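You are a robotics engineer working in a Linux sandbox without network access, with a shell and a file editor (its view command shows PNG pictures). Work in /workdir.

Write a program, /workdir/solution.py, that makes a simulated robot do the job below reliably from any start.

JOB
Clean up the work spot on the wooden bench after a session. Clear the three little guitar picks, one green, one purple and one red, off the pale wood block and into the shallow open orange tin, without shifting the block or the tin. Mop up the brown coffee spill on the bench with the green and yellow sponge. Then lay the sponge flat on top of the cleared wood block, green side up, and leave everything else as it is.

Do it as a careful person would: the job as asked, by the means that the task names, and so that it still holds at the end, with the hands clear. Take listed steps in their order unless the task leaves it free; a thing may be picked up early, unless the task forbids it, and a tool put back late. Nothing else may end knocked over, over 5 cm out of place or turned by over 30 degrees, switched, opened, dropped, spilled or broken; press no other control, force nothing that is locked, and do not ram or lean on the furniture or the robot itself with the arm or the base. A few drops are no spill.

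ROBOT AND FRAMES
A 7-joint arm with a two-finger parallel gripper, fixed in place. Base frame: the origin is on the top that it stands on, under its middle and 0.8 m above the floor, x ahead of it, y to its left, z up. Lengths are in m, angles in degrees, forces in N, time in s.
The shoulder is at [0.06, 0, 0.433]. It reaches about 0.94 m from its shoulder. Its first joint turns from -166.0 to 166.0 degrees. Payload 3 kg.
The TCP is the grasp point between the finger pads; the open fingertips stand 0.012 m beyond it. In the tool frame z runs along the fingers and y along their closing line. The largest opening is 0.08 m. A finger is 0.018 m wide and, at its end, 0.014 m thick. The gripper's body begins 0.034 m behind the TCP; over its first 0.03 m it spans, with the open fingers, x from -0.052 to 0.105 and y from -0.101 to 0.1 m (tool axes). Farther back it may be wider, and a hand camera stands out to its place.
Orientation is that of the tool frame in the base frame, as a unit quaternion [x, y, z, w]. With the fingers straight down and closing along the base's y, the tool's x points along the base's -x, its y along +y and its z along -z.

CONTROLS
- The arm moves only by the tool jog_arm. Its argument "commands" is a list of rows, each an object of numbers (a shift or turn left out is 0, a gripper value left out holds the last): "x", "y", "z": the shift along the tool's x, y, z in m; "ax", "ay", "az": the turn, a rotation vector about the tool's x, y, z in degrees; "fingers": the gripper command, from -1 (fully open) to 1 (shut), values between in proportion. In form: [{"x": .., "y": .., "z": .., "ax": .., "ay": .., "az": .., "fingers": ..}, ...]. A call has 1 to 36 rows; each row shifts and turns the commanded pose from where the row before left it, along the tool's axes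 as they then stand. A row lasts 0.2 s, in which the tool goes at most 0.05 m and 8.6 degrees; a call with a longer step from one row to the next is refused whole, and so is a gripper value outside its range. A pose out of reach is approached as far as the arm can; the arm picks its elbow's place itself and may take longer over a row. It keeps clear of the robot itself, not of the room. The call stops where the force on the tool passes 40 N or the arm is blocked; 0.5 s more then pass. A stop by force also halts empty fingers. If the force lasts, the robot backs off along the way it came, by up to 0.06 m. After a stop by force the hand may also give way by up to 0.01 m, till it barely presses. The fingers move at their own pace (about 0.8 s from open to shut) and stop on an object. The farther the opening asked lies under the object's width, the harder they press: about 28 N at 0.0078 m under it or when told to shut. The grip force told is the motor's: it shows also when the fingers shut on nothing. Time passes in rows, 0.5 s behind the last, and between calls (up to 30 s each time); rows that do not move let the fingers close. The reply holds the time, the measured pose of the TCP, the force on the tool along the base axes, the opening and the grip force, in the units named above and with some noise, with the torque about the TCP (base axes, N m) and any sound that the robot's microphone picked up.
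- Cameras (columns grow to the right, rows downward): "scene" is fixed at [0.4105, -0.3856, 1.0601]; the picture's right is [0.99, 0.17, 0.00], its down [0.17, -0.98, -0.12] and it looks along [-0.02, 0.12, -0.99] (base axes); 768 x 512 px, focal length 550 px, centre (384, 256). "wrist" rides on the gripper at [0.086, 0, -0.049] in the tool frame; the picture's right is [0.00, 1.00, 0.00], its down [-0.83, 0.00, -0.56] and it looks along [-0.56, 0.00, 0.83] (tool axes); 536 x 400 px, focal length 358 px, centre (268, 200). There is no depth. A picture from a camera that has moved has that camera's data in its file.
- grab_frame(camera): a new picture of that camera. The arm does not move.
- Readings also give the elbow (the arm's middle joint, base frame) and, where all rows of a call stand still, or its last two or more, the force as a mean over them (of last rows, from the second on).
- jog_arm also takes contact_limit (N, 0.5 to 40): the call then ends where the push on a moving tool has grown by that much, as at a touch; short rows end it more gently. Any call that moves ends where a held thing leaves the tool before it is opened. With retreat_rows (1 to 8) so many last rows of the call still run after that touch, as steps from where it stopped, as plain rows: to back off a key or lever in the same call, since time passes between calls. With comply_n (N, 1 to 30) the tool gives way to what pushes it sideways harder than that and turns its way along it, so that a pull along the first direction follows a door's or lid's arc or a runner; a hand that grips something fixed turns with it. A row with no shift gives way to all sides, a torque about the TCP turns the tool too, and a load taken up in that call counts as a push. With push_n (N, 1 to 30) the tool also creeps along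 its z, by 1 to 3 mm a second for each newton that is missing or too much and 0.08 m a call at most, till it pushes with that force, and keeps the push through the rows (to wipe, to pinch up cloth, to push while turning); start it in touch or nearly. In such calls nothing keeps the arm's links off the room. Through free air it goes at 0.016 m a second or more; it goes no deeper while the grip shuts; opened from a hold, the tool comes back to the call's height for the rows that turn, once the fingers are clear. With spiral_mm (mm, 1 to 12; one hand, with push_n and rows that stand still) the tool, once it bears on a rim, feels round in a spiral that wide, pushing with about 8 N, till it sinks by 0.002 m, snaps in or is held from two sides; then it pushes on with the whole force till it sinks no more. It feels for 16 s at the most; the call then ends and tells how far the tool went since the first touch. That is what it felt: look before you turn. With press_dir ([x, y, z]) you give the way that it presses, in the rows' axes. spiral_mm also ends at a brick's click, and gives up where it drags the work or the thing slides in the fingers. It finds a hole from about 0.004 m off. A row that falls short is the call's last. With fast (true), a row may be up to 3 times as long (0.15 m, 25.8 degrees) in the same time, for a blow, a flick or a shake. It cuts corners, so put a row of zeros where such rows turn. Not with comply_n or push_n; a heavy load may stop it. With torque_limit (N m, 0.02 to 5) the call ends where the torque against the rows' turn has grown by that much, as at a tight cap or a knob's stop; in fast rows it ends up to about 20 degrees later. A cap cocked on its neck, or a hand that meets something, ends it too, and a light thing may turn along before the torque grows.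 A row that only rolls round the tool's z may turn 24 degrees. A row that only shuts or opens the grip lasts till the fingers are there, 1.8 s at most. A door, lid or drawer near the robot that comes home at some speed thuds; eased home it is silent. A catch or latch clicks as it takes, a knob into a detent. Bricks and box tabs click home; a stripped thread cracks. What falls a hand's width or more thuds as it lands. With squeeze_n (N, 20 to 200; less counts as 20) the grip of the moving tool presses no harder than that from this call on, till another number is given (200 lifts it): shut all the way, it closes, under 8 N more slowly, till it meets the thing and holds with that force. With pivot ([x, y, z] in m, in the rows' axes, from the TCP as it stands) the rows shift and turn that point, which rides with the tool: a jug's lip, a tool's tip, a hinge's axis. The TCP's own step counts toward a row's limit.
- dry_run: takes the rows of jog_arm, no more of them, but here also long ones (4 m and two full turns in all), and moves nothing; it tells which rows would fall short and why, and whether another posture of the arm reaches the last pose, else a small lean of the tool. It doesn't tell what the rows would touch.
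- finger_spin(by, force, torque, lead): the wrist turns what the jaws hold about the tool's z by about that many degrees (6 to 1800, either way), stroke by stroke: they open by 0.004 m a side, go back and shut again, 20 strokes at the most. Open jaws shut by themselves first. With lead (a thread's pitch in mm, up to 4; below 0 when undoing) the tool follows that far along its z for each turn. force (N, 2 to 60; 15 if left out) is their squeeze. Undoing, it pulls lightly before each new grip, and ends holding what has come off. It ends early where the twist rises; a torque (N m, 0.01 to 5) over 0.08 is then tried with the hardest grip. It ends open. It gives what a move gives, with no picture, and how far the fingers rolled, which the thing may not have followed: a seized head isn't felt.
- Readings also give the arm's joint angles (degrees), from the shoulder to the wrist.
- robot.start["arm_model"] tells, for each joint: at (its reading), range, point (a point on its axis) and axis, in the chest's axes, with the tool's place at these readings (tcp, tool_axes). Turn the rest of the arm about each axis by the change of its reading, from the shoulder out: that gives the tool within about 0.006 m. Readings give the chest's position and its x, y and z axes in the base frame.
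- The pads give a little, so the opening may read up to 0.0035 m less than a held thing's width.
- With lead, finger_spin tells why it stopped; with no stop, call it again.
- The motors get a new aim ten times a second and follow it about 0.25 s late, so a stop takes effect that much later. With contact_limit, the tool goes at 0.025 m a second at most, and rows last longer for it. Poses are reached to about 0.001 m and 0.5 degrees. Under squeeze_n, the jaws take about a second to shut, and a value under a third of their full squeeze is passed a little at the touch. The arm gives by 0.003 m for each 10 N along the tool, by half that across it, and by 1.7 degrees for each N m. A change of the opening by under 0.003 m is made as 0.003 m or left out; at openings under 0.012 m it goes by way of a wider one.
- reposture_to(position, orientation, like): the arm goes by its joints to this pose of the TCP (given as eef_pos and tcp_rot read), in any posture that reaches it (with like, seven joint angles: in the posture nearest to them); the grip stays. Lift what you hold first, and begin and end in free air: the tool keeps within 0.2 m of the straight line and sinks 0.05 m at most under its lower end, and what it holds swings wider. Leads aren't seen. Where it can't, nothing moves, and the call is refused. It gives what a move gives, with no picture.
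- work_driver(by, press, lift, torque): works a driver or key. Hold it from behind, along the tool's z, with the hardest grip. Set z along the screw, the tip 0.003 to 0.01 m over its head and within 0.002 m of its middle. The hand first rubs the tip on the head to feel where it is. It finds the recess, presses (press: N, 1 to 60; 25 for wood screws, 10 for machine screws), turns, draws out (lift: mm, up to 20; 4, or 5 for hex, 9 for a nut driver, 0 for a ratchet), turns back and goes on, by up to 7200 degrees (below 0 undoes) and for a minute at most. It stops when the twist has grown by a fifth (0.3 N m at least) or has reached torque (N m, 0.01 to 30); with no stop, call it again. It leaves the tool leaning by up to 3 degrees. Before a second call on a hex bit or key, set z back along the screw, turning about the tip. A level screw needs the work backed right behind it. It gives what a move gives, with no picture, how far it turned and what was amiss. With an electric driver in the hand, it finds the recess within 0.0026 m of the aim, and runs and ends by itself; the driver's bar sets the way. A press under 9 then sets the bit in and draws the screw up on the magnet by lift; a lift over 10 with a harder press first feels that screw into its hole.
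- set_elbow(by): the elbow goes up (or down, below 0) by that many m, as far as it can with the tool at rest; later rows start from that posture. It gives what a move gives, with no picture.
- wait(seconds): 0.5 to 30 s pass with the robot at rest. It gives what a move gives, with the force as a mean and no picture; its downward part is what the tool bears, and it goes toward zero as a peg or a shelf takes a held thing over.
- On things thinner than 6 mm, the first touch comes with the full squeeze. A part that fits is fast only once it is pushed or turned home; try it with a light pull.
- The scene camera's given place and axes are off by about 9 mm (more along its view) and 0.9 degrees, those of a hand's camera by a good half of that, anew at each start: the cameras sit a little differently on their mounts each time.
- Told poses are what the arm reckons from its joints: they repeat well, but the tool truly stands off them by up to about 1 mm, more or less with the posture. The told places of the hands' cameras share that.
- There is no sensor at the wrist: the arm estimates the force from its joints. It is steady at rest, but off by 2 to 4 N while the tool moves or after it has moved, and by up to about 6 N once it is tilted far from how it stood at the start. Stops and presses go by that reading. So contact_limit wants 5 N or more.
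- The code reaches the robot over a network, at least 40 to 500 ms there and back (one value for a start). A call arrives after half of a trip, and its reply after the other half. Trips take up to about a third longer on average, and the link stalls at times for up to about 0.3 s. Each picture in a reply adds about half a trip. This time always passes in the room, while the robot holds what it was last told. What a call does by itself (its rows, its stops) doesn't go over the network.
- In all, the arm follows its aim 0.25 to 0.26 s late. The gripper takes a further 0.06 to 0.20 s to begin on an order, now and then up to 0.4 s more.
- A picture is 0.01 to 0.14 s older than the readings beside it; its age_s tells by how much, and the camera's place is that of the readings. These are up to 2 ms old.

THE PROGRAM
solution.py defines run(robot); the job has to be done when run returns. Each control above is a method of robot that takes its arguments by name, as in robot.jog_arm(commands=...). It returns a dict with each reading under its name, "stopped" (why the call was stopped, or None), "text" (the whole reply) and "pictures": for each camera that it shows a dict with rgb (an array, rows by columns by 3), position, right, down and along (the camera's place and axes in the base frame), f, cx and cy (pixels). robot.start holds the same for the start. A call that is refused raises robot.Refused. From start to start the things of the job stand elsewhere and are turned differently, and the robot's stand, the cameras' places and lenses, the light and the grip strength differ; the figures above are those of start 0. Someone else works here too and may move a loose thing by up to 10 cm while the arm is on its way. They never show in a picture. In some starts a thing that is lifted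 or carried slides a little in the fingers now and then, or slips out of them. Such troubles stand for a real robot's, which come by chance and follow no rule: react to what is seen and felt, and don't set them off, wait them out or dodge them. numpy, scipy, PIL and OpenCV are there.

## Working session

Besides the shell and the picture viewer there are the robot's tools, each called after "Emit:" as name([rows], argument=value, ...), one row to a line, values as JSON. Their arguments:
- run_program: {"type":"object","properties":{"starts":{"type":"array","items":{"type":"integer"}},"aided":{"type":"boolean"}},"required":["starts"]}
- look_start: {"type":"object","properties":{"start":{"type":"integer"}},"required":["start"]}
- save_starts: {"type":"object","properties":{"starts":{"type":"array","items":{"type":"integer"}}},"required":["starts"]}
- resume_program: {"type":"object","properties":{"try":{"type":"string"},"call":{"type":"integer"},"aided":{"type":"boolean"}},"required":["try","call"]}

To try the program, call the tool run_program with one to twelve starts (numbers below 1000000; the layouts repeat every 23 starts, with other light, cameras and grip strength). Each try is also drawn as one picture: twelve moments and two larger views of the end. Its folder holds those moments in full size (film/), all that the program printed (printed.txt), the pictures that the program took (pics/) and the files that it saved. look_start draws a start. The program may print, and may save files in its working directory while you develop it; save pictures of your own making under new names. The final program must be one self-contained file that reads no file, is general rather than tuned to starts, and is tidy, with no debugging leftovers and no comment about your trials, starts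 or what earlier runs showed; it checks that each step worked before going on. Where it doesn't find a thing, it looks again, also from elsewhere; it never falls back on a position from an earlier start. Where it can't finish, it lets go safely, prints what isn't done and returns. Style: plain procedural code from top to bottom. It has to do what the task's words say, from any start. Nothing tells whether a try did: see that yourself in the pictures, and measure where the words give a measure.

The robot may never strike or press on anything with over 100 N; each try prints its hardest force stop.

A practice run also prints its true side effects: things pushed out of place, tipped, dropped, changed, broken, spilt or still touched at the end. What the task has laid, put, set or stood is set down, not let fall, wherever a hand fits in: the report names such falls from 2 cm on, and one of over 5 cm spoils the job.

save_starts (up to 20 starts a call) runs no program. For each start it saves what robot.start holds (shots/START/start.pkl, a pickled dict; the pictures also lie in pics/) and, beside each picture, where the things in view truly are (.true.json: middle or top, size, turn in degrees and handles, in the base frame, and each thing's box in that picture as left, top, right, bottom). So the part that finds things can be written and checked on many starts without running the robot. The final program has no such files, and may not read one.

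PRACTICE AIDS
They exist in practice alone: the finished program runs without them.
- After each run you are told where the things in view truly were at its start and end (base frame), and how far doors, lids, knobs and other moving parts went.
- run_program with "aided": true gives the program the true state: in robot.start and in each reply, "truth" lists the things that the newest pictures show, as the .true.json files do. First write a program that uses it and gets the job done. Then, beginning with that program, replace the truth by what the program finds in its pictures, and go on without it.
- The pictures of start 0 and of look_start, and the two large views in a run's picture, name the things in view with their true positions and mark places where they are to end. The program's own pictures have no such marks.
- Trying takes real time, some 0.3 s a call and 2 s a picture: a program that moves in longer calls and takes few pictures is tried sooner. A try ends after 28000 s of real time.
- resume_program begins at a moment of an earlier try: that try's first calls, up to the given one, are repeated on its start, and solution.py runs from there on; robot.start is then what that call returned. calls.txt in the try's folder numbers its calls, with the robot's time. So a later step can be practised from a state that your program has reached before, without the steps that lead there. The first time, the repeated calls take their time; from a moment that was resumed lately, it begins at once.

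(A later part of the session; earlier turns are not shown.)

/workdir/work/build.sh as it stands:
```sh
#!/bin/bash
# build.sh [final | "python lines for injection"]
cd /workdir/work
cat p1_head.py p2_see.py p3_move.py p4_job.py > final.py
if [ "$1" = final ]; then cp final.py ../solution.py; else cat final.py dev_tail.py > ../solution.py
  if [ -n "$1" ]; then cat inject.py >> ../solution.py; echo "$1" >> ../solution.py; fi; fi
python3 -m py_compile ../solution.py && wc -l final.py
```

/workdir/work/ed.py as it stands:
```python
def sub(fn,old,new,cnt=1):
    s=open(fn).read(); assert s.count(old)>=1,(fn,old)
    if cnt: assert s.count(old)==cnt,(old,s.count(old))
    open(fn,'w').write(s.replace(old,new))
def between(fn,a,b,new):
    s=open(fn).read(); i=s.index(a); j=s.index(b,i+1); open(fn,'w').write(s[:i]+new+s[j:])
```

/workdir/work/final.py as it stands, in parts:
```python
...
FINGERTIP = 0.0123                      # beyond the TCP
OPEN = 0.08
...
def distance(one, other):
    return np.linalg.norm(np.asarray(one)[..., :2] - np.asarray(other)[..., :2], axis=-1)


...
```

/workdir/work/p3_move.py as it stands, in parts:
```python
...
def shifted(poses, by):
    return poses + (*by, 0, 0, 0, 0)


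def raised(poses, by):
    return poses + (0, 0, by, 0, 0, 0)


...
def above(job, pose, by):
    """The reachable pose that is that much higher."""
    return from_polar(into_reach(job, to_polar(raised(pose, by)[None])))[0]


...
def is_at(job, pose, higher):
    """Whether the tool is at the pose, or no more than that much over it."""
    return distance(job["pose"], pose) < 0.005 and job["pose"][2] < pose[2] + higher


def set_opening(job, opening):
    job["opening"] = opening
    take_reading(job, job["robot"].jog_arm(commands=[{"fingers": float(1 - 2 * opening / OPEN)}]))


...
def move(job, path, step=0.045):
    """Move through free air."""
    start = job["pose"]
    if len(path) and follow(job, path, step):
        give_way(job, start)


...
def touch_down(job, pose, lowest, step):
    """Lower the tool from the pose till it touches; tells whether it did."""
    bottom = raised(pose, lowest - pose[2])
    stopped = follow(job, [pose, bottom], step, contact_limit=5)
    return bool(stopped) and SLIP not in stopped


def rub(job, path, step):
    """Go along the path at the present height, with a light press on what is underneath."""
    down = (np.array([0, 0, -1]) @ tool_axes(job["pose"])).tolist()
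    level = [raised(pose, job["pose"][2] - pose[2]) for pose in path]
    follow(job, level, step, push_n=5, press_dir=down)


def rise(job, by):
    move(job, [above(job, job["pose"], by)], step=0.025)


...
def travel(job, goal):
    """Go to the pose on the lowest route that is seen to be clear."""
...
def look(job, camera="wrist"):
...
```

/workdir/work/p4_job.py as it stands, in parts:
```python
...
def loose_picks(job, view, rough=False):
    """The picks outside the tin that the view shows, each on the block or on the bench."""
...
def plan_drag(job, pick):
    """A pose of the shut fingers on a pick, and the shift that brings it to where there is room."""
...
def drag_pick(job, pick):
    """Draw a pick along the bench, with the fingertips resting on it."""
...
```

```bash
cd /workdir/work; sed -n 60,206p ../runs/046_start242/log.txt | grep -v "repo\|plan_\|>> hover\|= hover\|PIC\|see_tin" | sed 's/misfit:[0-9.]*,//g; s/on_wood:True,//g; s/ q \[[^]]*\]//; s/stopped in row [0-9]*: the force on the tool changed.*/TOUCH/; s/\[.mean force.*//' | cut -c1-200 | grep -v "^#.* 0\.\(1[0-9]*\|2[0-9]*\)\] y" | head -70; ls ../runs/046_start242
```

```text
  = loose_picks  -> [{yaw:44.24,z:0.045,colour:green,xy:[0.2163,-0.3704]},{yaw:135.6,z:0.045,colour:purple,xy:[0.1754,-0.3588]},{yaw:309.2,z:0.045,colour:red,xy:[0.1374,-0.3316]}] (0.5s)
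  = pinch green [[0.2155,-0.3682,0.0573,157.2419,0.0,0.0],0.02439,2.183] skew 23
  = pinch purple [[0.1746,-0.361,0.0573,382.6333,0.0,0.0],0.02439,0.7679] skew 23
  = pinch red [[0.1384,-0.3295,0.0573,376.2414,0.0,0.0],0.02439,0.2098] skew 23
  = pinch red [[0.1384,-0.3295,0.0573,376.2414,0.0,0.0],0.02439,0.2098] skew 23
  = loose_picks  -> [{yaw:135.7,z:0.045,colour:purple,xy:[0.177,-0.3588]},{yaw:309,z:0.045,colour:red,xy:[0.1387,-0.3315]},{yaw:44.1,z:0.045,colour:green,xy:[0.2178,-0.3705]}] (0.6s)
  = pinch red [[0.1397,-0.3294,0.0573,376.0001,0.0,0.0],0.02439,0.1207] skew 23
>> take_pick
#62 jog_ 3  t86.4 [0.1391, -0.3294, 0.0642] y16 p-0 F [0.7, 0.0, 0.8] op 0.0308 g 0.0   
#63 jog_ 13  cont t89.4 [0.1405, -0.3294, 0.057] y16 p0 F [-0.5, 0.0, 1.8] op 0.0311 g 0.5 TOUCH
#64 jog_ 1  t90.5 [0.1405, -0.3292, 0.057] y16 p0 F [-0.2, 0.1, 1.5] op 0.0235 g 17.3   
#65 jog_ 2  t91.5 [0.1403, -0.3291, 0.0872] y16 p0 F [0.3, -0.5, 0.8] op 0.0235 g 17.6   
  = take_pick  -> None (0.0s)
INJECT drop near base [0.1746,-0.1914,0.024,300.0,-15.0,0.0] 0.2231075913800881
#76 jog_ 2  t108.0 [0.1742, -0.1913, 0.064] y-59 p-15 F [0.9, -0.2, 1.8] op 0.0235 g 16.7   
#77 jog_ 9  cont t110.4 [0.1744, -0.1917, 0.0244] y-60 p-15 F [0.7, 0.7, 1.0] op 0.0235 g 17.5   
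#78 jog_ 1  t111.6 [0.1744, -0.1918, 0.0245] y-60 p-15 F [0.7, 0.8, 1.0] op 0.0324 g 0.1   
#79 jog_ 2  t112.7 [0.1751, -0.1914, 0.0551] y-60 p-15 F [0.3, -1.2, 0.8] op 0.0324 g 0.1   
#80 jog_ 1  t114.1 [0.175, -0.1914, 0.0549] y-60 p-15 F [0.1, -0.8, 0.4] op 0.0796 g 0.1   
  = loose_picks  -> [{yaw:44.28,z:0.045,colour:green,xy:[0.217,-0.3724]},{yaw:135.7,z:0.045,colour:purple,xy:[0.1761,-0.3606]},{yaw:234.5,z:0,colour:red,xy:[0.1689,-0.1867]}] (0.6s)
  = pinch green [[0.2162,-0.3701,0.0573,157.2799,0.0,0.0],0.02439,1.985] skew 23
  = pinch purple [[0.1753,-0.3629,0.0573,202.6532,0.0,0.0],0.02439,0.5811] skew 23
  = pinch red [[0.1669,-0.1852,0.0123,235.4584,0.0,0.0],0.03,inf] skew 89
  = pinch purple [[0.1753,-0.3629,0.0573,202.6532,0.0,0.0],0.02439,0.5811] skew 23
  = loose_picks  -> [{yaw:136.2,z:0.045,colour:purple,xy:[0.1767,-0.3608]},{yaw:44.27,z:0.045,colour:green,xy:[0.2175,-0.3728]}] (0.2s)
  = pinch purple [[0.1759,-0.3631,0.0573,203.2031,0.0,0.0],0.02439,0.1301] skew 23
>> take_pick
#92 jog_ 3  t129.7 [0.1756, -0.3631, 0.0641] y203 p-0 F [0.2, -0.3, -0.1] op 0.0308 g 0.1   
#93 jog_ 12  cont t132.4 [0.1759, -0.3632, 0.057] y203 p-0 F [1.6, -0.9, 0.9] op 0.0308 g 0.3 TOUCH
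#94 jog_ 1  t133.5 [0.1759, -0.3632, 0.057] y203 p-0 F [0.9, -0.7, 0.7] op 0.0235 g 17.3   
#95 jog_ 2  t134.6 [0.1764, -0.3626, 0.0865] y203 p-0 F [1.1, -0.7, 0.0] op 0.0235 g 17.2   
  = take_pick  -> None (0.0s)
>> put_pick
#97 jog_ 1  t137.4 [0.2954, -0.4422, 0.0607] y219 p-0 F [-0.2, -0.9, 1.2] op 0.0235 g 17.5   
#98 jog_ 4  t138.9 [0.3828, -0.4609, 0.0591] y219 p-0 F [0.9, -1.2, 1.5] op 0.0235 g 17.3   
#100 jog_ 9  cont t141.7 [0.3829, -0.4611, 0.0187] y218 p0 F [0.3, -1.4, 1.1] op 0.0235 g 17.2   
#101 jog_ 1  t142.8 [0.3829, -0.461, 0.0186] y218 p0 F [0.3, -1.2, 1.1] op 0.0324 g 0.2   
#102 jog_ 1  t143.6 [0.3827, -0.4609, 0.0435] y218 p0 F [0.6, 0.1, 1.2] op 0.0324 g 0.2   
#103 jog_ 2  t144.7 [0.3827, -0.4609, 0.0787] y218 p0 F [0.4, -0.5, 0.3] op 0.0324 g 0.1   
#104 jog_ 1  t146.1 [0.3828, -0.4611, 0.0786] y218 p0 F [0.5, -0.6, 0.5] op 0.0796 g 0.1   
  = loose_picks  -> [] (0.2s)
  = put_pick  -> None (1.2s)
  = loose_picks  -> [{yaw:43.67,z:0.045,colour:green,xy:[0.218,-0.3742]},{yaw:232.1,z:0,colour:red,xy:[0.1697,-0.1867]}] (0.7s)
  = pinch green [[0.2157,-0.3733,0.0573,290.6673,0.0,0.0],0.02439,0.9866] skew 23
  = pinch red [[0.1677,-0.1852,0.0123,233.1192,0.0,0.0],0.03,inf] skew 89
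  = pinch green [[0.2157,-0.3733,0.0573,290.6673,0.0,0.0],0.02439,0.9866] skew 23
  = loose_picks  -> [{yaw:43.32,z:0.045,colour:green,xy:[0.2183,-0.374]},{yaw:233.4,z:0,colour:red,xy:[0.1686,-0.1855]}] (0.3s)
  = pinch green [[0.2161,-0.3731,0.0573,290.3235,0.0,0.0],0.02439,0.6172] skew 23
>> take_pick
#118 jog_ 3  t163.0 [0.2159, -0.3734, 0.0645] y-70 p0 F [-0.3, -0.2, 0.2] op 0.0308 g 0.1   
#119 jog_ 13  cont t165.9 [0.2162, -0.3734, 0.057] y-70 p0 F [0.7, -0.1, 0.3] op 0.0308 g 0.0 TOUCH
#120 jog_ 1  t167.0 [0.2162, -0.3734, 0.057] y-70 p0 F [0.9, -0.3, 0.3] op 0.0235 g 13.7   
#121 jog_ 2  t168.1 [0.2158, -0.3728, 0.0865] y-70 p0 F [0.6, -1.0, 0.6] op 0.0235 g 13.8   
  = take_pick  -> None (0.0s)
>> put_pick
#123 jog_ 1  t171.0 [0.2953, -0.4424, 0.0603] y-52 p0 F [1.2, -0.3, 1.0] op 0.0235 g 13.3   
#124 jog_ 5  t172.6 [0.3959, -0.4321, 0.06] y-52 p0 F [0.9, -1.5, 1.3] op 0.0235 g 13.9   
#126 jog_ 9  cont t175.4 [0.3961, -0.4331, 0.018] y-52 p0 F [0.2, -1.2, 1.1] op 0.0235 g 13.8   
#127 jog_ 1  t176.5 [0.3962, -0.433, 0.018] y-52 p-0 F [0.1, -1.1, 1.0] op 0.0324 g 0.1   
#128 jog_ 1  t177.3 [0.3958, -0.4332, 0.0433] y-52 p-0 F [0.4, -0.2, 0.4] op 0.0324 g 0.0   
#129 jog_ 2  t178.4 [0.3959, -0.4331, 0.0781] y-52 p-0 F [0.8, -0.4, 0.7] op 0.0324 g 0.1   
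#130 jog_ 1  t179.9 [0.396, -0.4331, 0.0785] y-52 p-0 F [0.6, -0.6, 1.0] op 0.08 g 0.0   
  = loose_picks  -> [] (0.3s)
  = put_pick  -> None (1.4s)
  = loose_picks  -> [{yaw:233.7,z:0,colour:red,xy:[0.169,-0.1867]}] (0.6s)
  = pinch red [[0.167,-0.1852,0.0123,234.7073,0.0,0.0],0.03,inf] skew 89
  = pinch red [[0.167,-0.1852,0.0123,234.7073,0.0,0.0],0.03,inf] skew 89
>> drag_pick
calls.txt
film
film.png
job.pkl
log.txt
pics
printed.txt
solution.py
```

```bash
cd /workdir/work; cat > drags.py <<'E'
import re,glob,numpy as np,sys,pickle
rows=[]
pk=re.compile(r'\{yaw:([-\d.]+),z:0.045,misfit:[\d.]+,colour:(\w+),on_wood:\w+,xy:\[([-\d.]+),([-\d.]+)\]\}')
for d in sorted(sum((glob.glob('../runs/%s*'%a) for a in sys.argv[1:]),[])):
    try: L=open(d+'/log.txt').read().split('\n')
    except Exception: continue
    ev=[]; hov=False
    for i,l in enumerate(L):
        if '>> hover_over' in l: hov=True
        if '= hover_over' in l: hov=False
        if '= loose_picks' in l and hov: ev.append(('look',{m[2]:np.array([float(m[3]),float(m[4])]) for m in pk.finditer(l)}))
        if '>> take_pick' in l:
            for x in L[i+1:i+7]:
                m=re.match(r'#\d+ jog_ 1  t[\d.]+ \[([-\d.]+), ([-\d.]+), (0\.05[\d]*)\] y(-?\d+) p\S+ F \[(.*?)\] op ([\d.]+) g ([\d.]+)',x)
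                if m: ev.append(('pinch',np.array([float(m[1]),float(m[2])]),float(m[4]),float(m[3]),float(m[7]))); break
    for a,b,c in zip(ev,ev[1:],ev[2:]):
        if a[0]=='look' and b[0]=='pinch' and c[0]=='look':
            ds=[c[1][k]-a[1][k] for k in a[1] if k in c[1] and np.linalg.norm(a[1][k]-b[1])>.01]
            if ds:
                s=np.mean(ds,0)*1000; bear=np.degrees(np.arctan2(b[1][1],b[1][0]-.06)); ax=np.radians(b[2]+90); u=np.array([np.cos(ax),np.sin(ax)])
                rows.append((d[8:],(b[2]-bear)%360,s@u,s@np.array([u[1],-u[0]]),np.hypot(b[1][0]-.06,b[1][1]),b[3],b[4]))
tw,al,ac,r,z,g=np.array([x[1:] for x in rows]).T; k=np.hypot(al,ac)<8
print(len(rows),(~k).sum(),'along rms %.2f across rms %.2f'%(np.sqrt(np.mean(al[k]**2)),np.sqrt(np.mean(ac[k]**2))))
for lo in range(0,360,30):
    j=k&(tw>=lo)&(tw<lo+30)
    if j.sum(): print(lo,j.sum(),'along %.2f+-%.2f across %.2f+-%.2f'%(al[j].mean(),al[j].std(),ac[j].mean(),ac[j].std()))
for lo,hi in((0,.33),(.33,.4),(.4,.5),(.5,.6),(.6,1)):
    j=k&(r>=lo)&(r<hi); print('r',lo,j.sum(),'rms %.2f'%np.sqrt(np.mean(al[j]**2)), 'outward %.2f'%np.mean(-al[j]*np.sin(np.radians(tw[j]))))
for lo,hi in((0,.0570),(.0570,.0572),(.0572,.0574),(.0574,.0576),(.0576,1)):
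    j=k&(z>=lo)&(z<hi); print('z',lo,j.sum(),'rms %.2f'%np.sqrt(np.mean(al[j]**2)))
E
python3 drags.py 02 03 04
```

```text
202 5 along rms 0.98 across rms 0.98
0 8 along 0.07+-0.69 across -0.03+-0.94
60 2 along -0.08+-1.24 across -0.22+-0.55
90 24 along -0.20+-1.02 across 0.13+-0.89
120 5 along -0.48+-0.75 across -0.66+-0.58
150 9 along 0.59+-0.39 across -0.01+-1.07
180 3 along 0.13+-0.34 across -0.11+-0.27
210 16 along 0.54+-1.29 across -0.55+-1.31
240 8 along 0.09+-0.87 across -0.16+-0.66
270 60 along 0.31+-1.10 across -0.22+-0.70
300 46 along 0.17+-0.79 across 0.38+-1.10
330 16 along 0.16+-0.43 across 0.52+-0.84
r 0 14 rms 0.83 outward 0.30
r 0.33 48 rms 0.92 outward 0.34
r 0.4 74 rms 1.12 outward 0.36
r 0.5 36 rms 0.79 outward -0.05
r 0.6 25 rms 1.01 outward -0.33
z 0 6 rms 0.55
z 0.057 22 rms 1.06
z 0.0572 55 rms 1.10
z 0.0574 59 rms 0.96
z 0.0576 55 rms 0.89
```

```bash
cd /workdir/work; python3 - <<'E'
from ed import *
between('p4_job.py','def drag_pick','def hover_over_pick','''def drag_pick(job, pick):
    """Draw a pick along the bench with the fingertips, if a look shows it still in its place."""
    start, shift = plan_drag(job, pick)
    travel(job, above(job, start, 0.05))
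    job["left_at"] = pick["xy"]
    if all(distance(seen["xy"], start) > 0.008 for seen in loose_picks(job, look(job), rough=True)):
        return
    set_opening(job, 0.0)
    move(job, [raised(start, 0.015)], step=0.015)
    if touch_down(job, raised(start, 0.014), FINGERTIP - 0.002, 0.002) and is_at(job, start, 0.004):
        rub(job, [shifted(start, shift)], 0.005)
        job["left_at"] = job["pose"][:2].copy()
    rise(job, 0.04)
    set_opening(job, OPEN)


''')
E
./build.sh "DROPS=dict(pick=0,sponge=0); _near_base(1)"
```

```text
1779 final.py
```

Emit:
run_program(starts=[243,244,245])

```text
start 243: the program ran to its end; ended at 334 s after 235 calls; force stops 0; side effects: none; picture: runs/047_start243/film.png
truly, at the start (base frame, m): guitar pick middle [0.39, 0.128, 0.046], turned 0.0 degrees; orange pick tin middle [0.286, 0.252, 0.01], turned -179.0 degrees; guitar pick middle [0.44, 0.128, 0.046], turned 0.0 degrees; guitar pick middle [0.49, 0.115, 0.046], turned -91.0 degrees; sponge middle [0.546, -0.077, 0.016]; wood block middle [0.44, 0.13, 0.023], turned 0.0 degrees; egg shaker middle [0.63, 0.15, 0.02], turned 30.0 degrees; metronome tempo weight middle [0.72, 0.255, 0.14], slid to 0.04 (shut 0.0, open 0.075); metronome release switch middle [0.72, 0.229, 0.036], turned to -7.0 degrees (shut -7.0, open 7.0); metronome pendulum middle [0.72, 0.26, 0.047], turned to -0.0 degrees (shut -32.0, open 32.0); metronome middle [0.72, 0.293, 0.11], turned 0.0 degrees; backup drive copy key middle [0.415, 0.332, 0.053], slid to -0.0 (shut 0.0, open 0.002); backup drive middle [0.45, 0.39, 0.025], turned 0.0 degrees; metronome winding key middle [0.793, 0.312, 0.04], turned to 0.0 degrees (shut 0.0, open 360.0); rechargeable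 cell middle [0.203, 0.16, 0.006], turned 0.0 degrees; rechargeable cell middle [0.167, 0.16, 0.006], turned 0.0 degrees
truly, at the end (base frame, m): guitar pick middle [0.269, 0.256, 0.005], turned 70.0 degrees; orange pick tin middle [0.286, 0.252, 0.01], turned -179.0 degrees; guitar pick middle [0.288, 0.229, 0.006], turned 158.0 degrees; guitar pick middle [0.296, 0.242, 0.005], turned -66.0 degrees; sponge middle [0.439, 0.128, 0.061]; wood block middle [0.44, 0.13, 0.023], turned 0.0 degrees; backup drive copy key middle [0.415, 0.332, 0.053], slid to -0.0 (shut 0.0, open 0.002); backup drive erase key middle [0.485, 0.332, 0.053], slid to -0.0 (shut 0.0, open 0.002); egg shaker middle [0.63, 0.15, 0.02], turned 30.0 degrees; rechargeable cell middle [0.203, 0.16, 0.006], turned 0.0 degrees; rechargeable cell middle [0.167, 0.16, 0.006], turned 0.0 degrees; backup drive middle [0.45, 0.39, 0.025], turned 0.0 degrees; metronome tempo weight middle [0.72, 0.255, 0.14], slid to 0.04 (shut 0.0, open 0.075); rechargeable cell middle [0.131, 0.16, 0.006], turned 0.0 degrees; metronome release switch middle [0.72, 0.229, 0.036], turned to -7.0 degrees (shut -7.0, open 7.0); metronome pendulum middle [0.72, 0.26, 0.047], turned to -0.0 degrees (shut -32.0, open 32.0)
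truly, parts that move: metronome tempo weight slides from 0 (shut) to 75 (open) mm: 40 at the start, 40 to 40 on the way, 40 at the end; metronome release switch turns from -7 (shut) to 7 (open) degrees: -7 at the start, -7 to -7 on the way, -7 at the end; metronome pendulum turns from -32 (shut) to 32 (open) degrees: -0 at the start, -0 to -0 on the way, -0 at the end; backup drive copy key slides from 0 (shut) to 2 (open) mm: -0 at the start, -0 to -0 on the way, -0 at the end; metronome winding key turns from 0 (shut) to 360 (open) degrees: 0 at the start, 0 to 0 on the way, 0 at the end; backup drive erase key slides from 0 (shut) to 2 (open) mm: -0 at the start, -0 to -0 on the way, -0 at the end; cell charger refresh key slides from 0 (shut) to 2 (open) mm: -0 at the start, -0 to -0 on the way, -0 at the end
All done.
t 334.1 cpu 42

start 244: the program ran to its end; ended at 415 s after 278 calls; force stops 0; side effects: none; picture: runs/047_start244/film.png
truly, at the start (base frame, m): guitar pick middle [0.533, 0.145, 0.046], turned 171.0 degrees; orange pick tin middle [0.433, -0.013, 0.01], turned 35.0 degrees; guitar pick middle [0.502, 0.128, 0.046], turned 0.0 degrees; guitar pick middle [0.568, 0.123, 0.046], turned 64.0 degrees; sponge middle [0.803, 0.022, 0.016]; wood block middle [0.502, 0.13, 0.023], turned 0.0 degrees
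truly, at the end (base frame, m): guitar pick middle [0.416, -0.012, 0.005], turned 148.0 degrees; orange pick tin middle [0.433, -0.013, 0.01], turned 35.0 degrees; guitar pick middle [0.446, -0.016, 0.005], turned -32.0 degrees; guitar pick middle [0.444, -0.034, 0.006], turned -123.0 degrees; sponge middle [0.503, 0.129, 0.061]; wood block middle [0.503, 0.13, 0.023], turned 0.0 degrees; backup drive erase key middle [0.485, 0.332, 0.053], slid to -0.0 (shut 0.0, open 0.002); backup drive copy key middle [0.415, 0.332, 0.053], slid to -0.0 (shut 0.0, open 0.002); egg shaker middle [0.692, 0.15, 0.02], turned 30.0 degrees; rechargeable cell middle [0.265, 0.161, 0.006], turned 0.0 degrees; backup drive middle [0.45, 0.39, 0.025], turned 0.0 degrees; metronome tempo weight middle [0.782, 0.255, 0.14], slid to 0.04 (shut 0.0, open 0.075); metronome release switch middle [0.782, 0.229, 0.036], turned to -7.0 degrees (shut -7.0, open 7.0); metronome pendulum middle [0.782, 0.26, 0.047], turned to -0.0 degrees (shut -32.0, open 32.0); metronome middle [0.782, 0.293, 0.11], turned 0.0 degrees
truly, parts that move: metronome tempo weight slides from 0 (shut) to 75 (open) mm: 40 at the start, 40 to 40 on the way, 40 at the end; backup drive erase key slides from 0 (shut) to 2 (open) mm: -0 at the start, -0 to -0 on the way, -0 at the end; backup drive copy key slides from 0 (shut) to 2 (open) mm: -0 at the start, -0 to -0 on the way, -0 at the end; metronome release switch turns from -7 (shut) to 7 (open) degrees: -7 at the start, -7 to -7 on the way, -7 at the end; metronome pendulum turns from -32 (shut) to 32 (open) degrees: -0 at the start, -0 to -0 on the way, -0 at the end; metronome winding key turns from 0 (shut) to 360 (open) degrees: 0 at the start, 0 to 0 on the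 way, 0 at the end
All done.
t 414.5 cpu 46

start 245: the program ran to its end; ended at 450 s after 278 calls; force stops 0; side effects: none; picture: runs/047_start245/film.png
truly, at the start (base frame, m): guitar pick middle [0.668, 0.203, 0.046], turned -104.0 degrees; orange pick tin middle [0.433, 0.098, 0.01], turned 153.0 degrees; guitar pick middle [0.7, 0.191, 0.046], turned 0.0 degrees; guitar pick middle [0.762, 0.197, 0.046], turned 51.0 degrees; sponge middle [0.862, 0.058, 0.016]; wood block middle [0.7, 0.193, 0.023], turned 0.0 degrees; cell charger refresh key middle [0.31, 0.366, 0.033], slid to -0.0 (shut 0.0, open 0.002); cell charger middle [0.27, 0.41, 0.015], turned 0.0 degrees; cell tester test key middle [0.278, 0.247, 0.031], slid to -0.0 (shut 0.0, open 0.002); cell tester middle [0.26, 0.263, 0.014], turned 0.0 degrees; cell charger cord middle [0.312, 0.57, 0.033]; rechargeable cell middle [0.355, 0.223, 0.006], turned 0.0 degrees; mug middle [0.49, 0.45, 0.048], turned 40.0 degrees; rechargeable cell middle [0.391, 0.223, 0.006], turned 0.0 degrees; rechargeable cell middle [0.427, 0.223, 0.006], turned 0.0 degrees; rechargeable cell middle [0.463, 0.223, 0.006], turned 0.0 degrees
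truly, at the end (base frame, m): guitar pick middle [0.439, 0.09, 0.005], turned -139.0 degrees; orange pick tin middle [0.433, 0.098, 0.01], turned 153.0 degrees; guitar pick middle [0.443, 0.111, 0.006], turned -4.0 degrees; guitar pick middle [0.423, 0.085, 0.006], turned -175.0 degrees; sponge middle [0.701, 0.191, 0.061]; wood block middle [0.701, 0.192, 0.023], turned 0.0 degrees; backup drive copy key middle [0.715, 0.332, 0.053], slid to -0.0 (shut 0.0, open 0.002); backup drive erase key middle [0.785, 0.332, 0.053], slid to -0.0 (shut 0.0, open 0.002); backup drive middle [0.75, 0.39, 0.025], turned 0.0 degrees; metronome release switch middle [0.98, 0.292, 0.036], turned to -7.0 degrees (shut -7.0, open 7.0); rechargeable cell middle [0.463, 0.223, 0.006], turned 0.0 degrees; metronome middle [0.98, 0.356, 0.11], turned 0.0 degrees; rechargeable cell middle [0.427, 0.223, 0.006], turned 0.0 degrees; mug middle [0.49, 0.45, 0.048], turned 40.0 degrees; rechargeable cell middle [0.391, 0.223, 0.006], turned 0.0 degrees; rechargeable cell middle [0.355, 0.223, 0.006], turned 0.0 degrees
truly, parts that move: cell charger refresh key slides from 0 (shut) to 2 (open) mm: -0 at the start, -0 to -0 on the way, -0 at the end; cell tester test key slides from 0 (shut) to 2 (open) mm: -0 at the start, -0 to -0 on the way, -0 at the end; backup drive copy key slides from 0 (shut) to 2 (open) mm: -0 at the start, -0 to -0 on the way, -0 at the end; backup drive erase key slides from 0 (shut) to 2 (open) mm: -0 at the start, -0 to -0 on the way, -0 at the end; metronome release switch turns from -7 (shut) to 7 (open) degrees: -7 at the start, -7 to -7 on the way, -7 at the end; metronome pendulum turns from -32 (shut) to 32 (open) degrees: -0 at the start, -0 to -0 on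 the way, -0 at the end
All done.
t 449.9 cpu 43
```

```bash
cd /workdir/work; python3 summ.py 047; for r in 243 244 245; do grep -n "INJECT\|plan_drag" ../runs/047_start$r/log.txt | cut -c1-130; done; mkdir -p old/v26; cp p1_head.py p2_see.py p3_move.py p4_job.py old/v26/; ./build.sh final; cat > tidy.py <<'E'
import ast,re,collections
s=open('/workdir/solution.py').read(); t=ast.parse(s)
print('long lines',[i+1 for i,l in enumerate(s.split('\n')) if len(l)>100])
names=collections.Counter(n.id for n in ast.walk(t) if isinstance(n,ast.Name) and isinstance(n.ctx,ast.Load))
top=[n.name for n in t.body if isinstance(n,(ast.FunctionDef,ast.ClassDef))]+[x.id for n in t.body if isinstance(n,ast.Assign) for g in n.targets for x in ast.walk(g) if isinstance(x,ast.Name)]
print('unused top',[n for n in top if not names[n]])
for f in [n for n in t.body if isinstance(n,ast.FunctionDef)]:
    st={n.id for n in ast.walk(f) if isinstance(n,ast.Name) and isinstance(n.ctx,ast.Store)}|{a.arg for a in f.args.args}
    ld={n.id for n in ast.walk(f) if isinstance(n,ast.Name) and isinstance(n.ctx,ast.Load)}
    if st-ld-{'_'}: print(f.name,'unused',st-ld-{'_'})
    import builtins
    inner={n.name for n in ast.walk(f) if isinstance(n,ast.FunctionDef)}|{a.arg for n in ast.walk(f) if isinstance(n,ast.arguments) for a in n.args+[x for x in (n.vararg,n.kwarg) if x]}|{n.name for n in ast.walk(f) if isinstance(n,ast.ExceptHandler)}
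    und=ld-st-inner-set(top)-set(dir(builtins))-{'np','cv2','re','itertools','ndimage','least_squares','Rotation'}
    if und: print(f.name,'UNDEFINED',und)
print([l for l in s.split('\n') if re.search(r'truth|open\(|pickle|print\(|\btrial|\brun \d|layout',l)])
E
python3 tidy.py
```

```text
047_start243 (12.8) h P !drop-near@64 h P h P h h P notin@182 G W c.70/.70 c.97/.97 c.00/.00 B (13.1) D wz0.015
047_start244 (10.2) h P !drop-near@65 h P h P COUNT SEARCH B (13.4) h h P G W REF@247 c.66/.66 c.94/.94 c.00/.00 B (11.9) D wz0.015
047_start245 (12.0) h P !drop-near@68 slip@75 h P h P COUNT SEARCH B (13.1) h P notin@221 G W c.89/.89 c.98/.98 B (13.1) D wz0.019
95:INJECT drop near base [0.2906,0.0499,0.024,0.0,-15.0,0.0] 0.23595470843249858
206:  = plan_drag  -> [[0.2859,0.0522,0.0163,295.0,-12.0,0.0],[0.026,-0.015]] (3.8s)
96:INJECT drop near base [0.2792,0.0404,0.024,315.0,-15.0,0.0] 0.22285779214221754
257:  = plan_drag  -> [[0.273,0.0426,0.0163,345.0,-12.0,0.0],[0.0433,0.025]] (3.4s)
99:INJECT drop near base [0.261,-0.0081,0.024,150.0,25.0,0.0] 0.2011217073832147
1779 final.py
long lines []
unused top ['run']
box_points UNDEFINED {'spacing'}
['        print(f"Stopped, as {trouble}.")', '        print(f"The hand couldn\'t be drawn back, as {trouble}.")', '    print("Not done, or not seen to be: " + "; ".join(undone) + "." if undone else "All done.")']
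```

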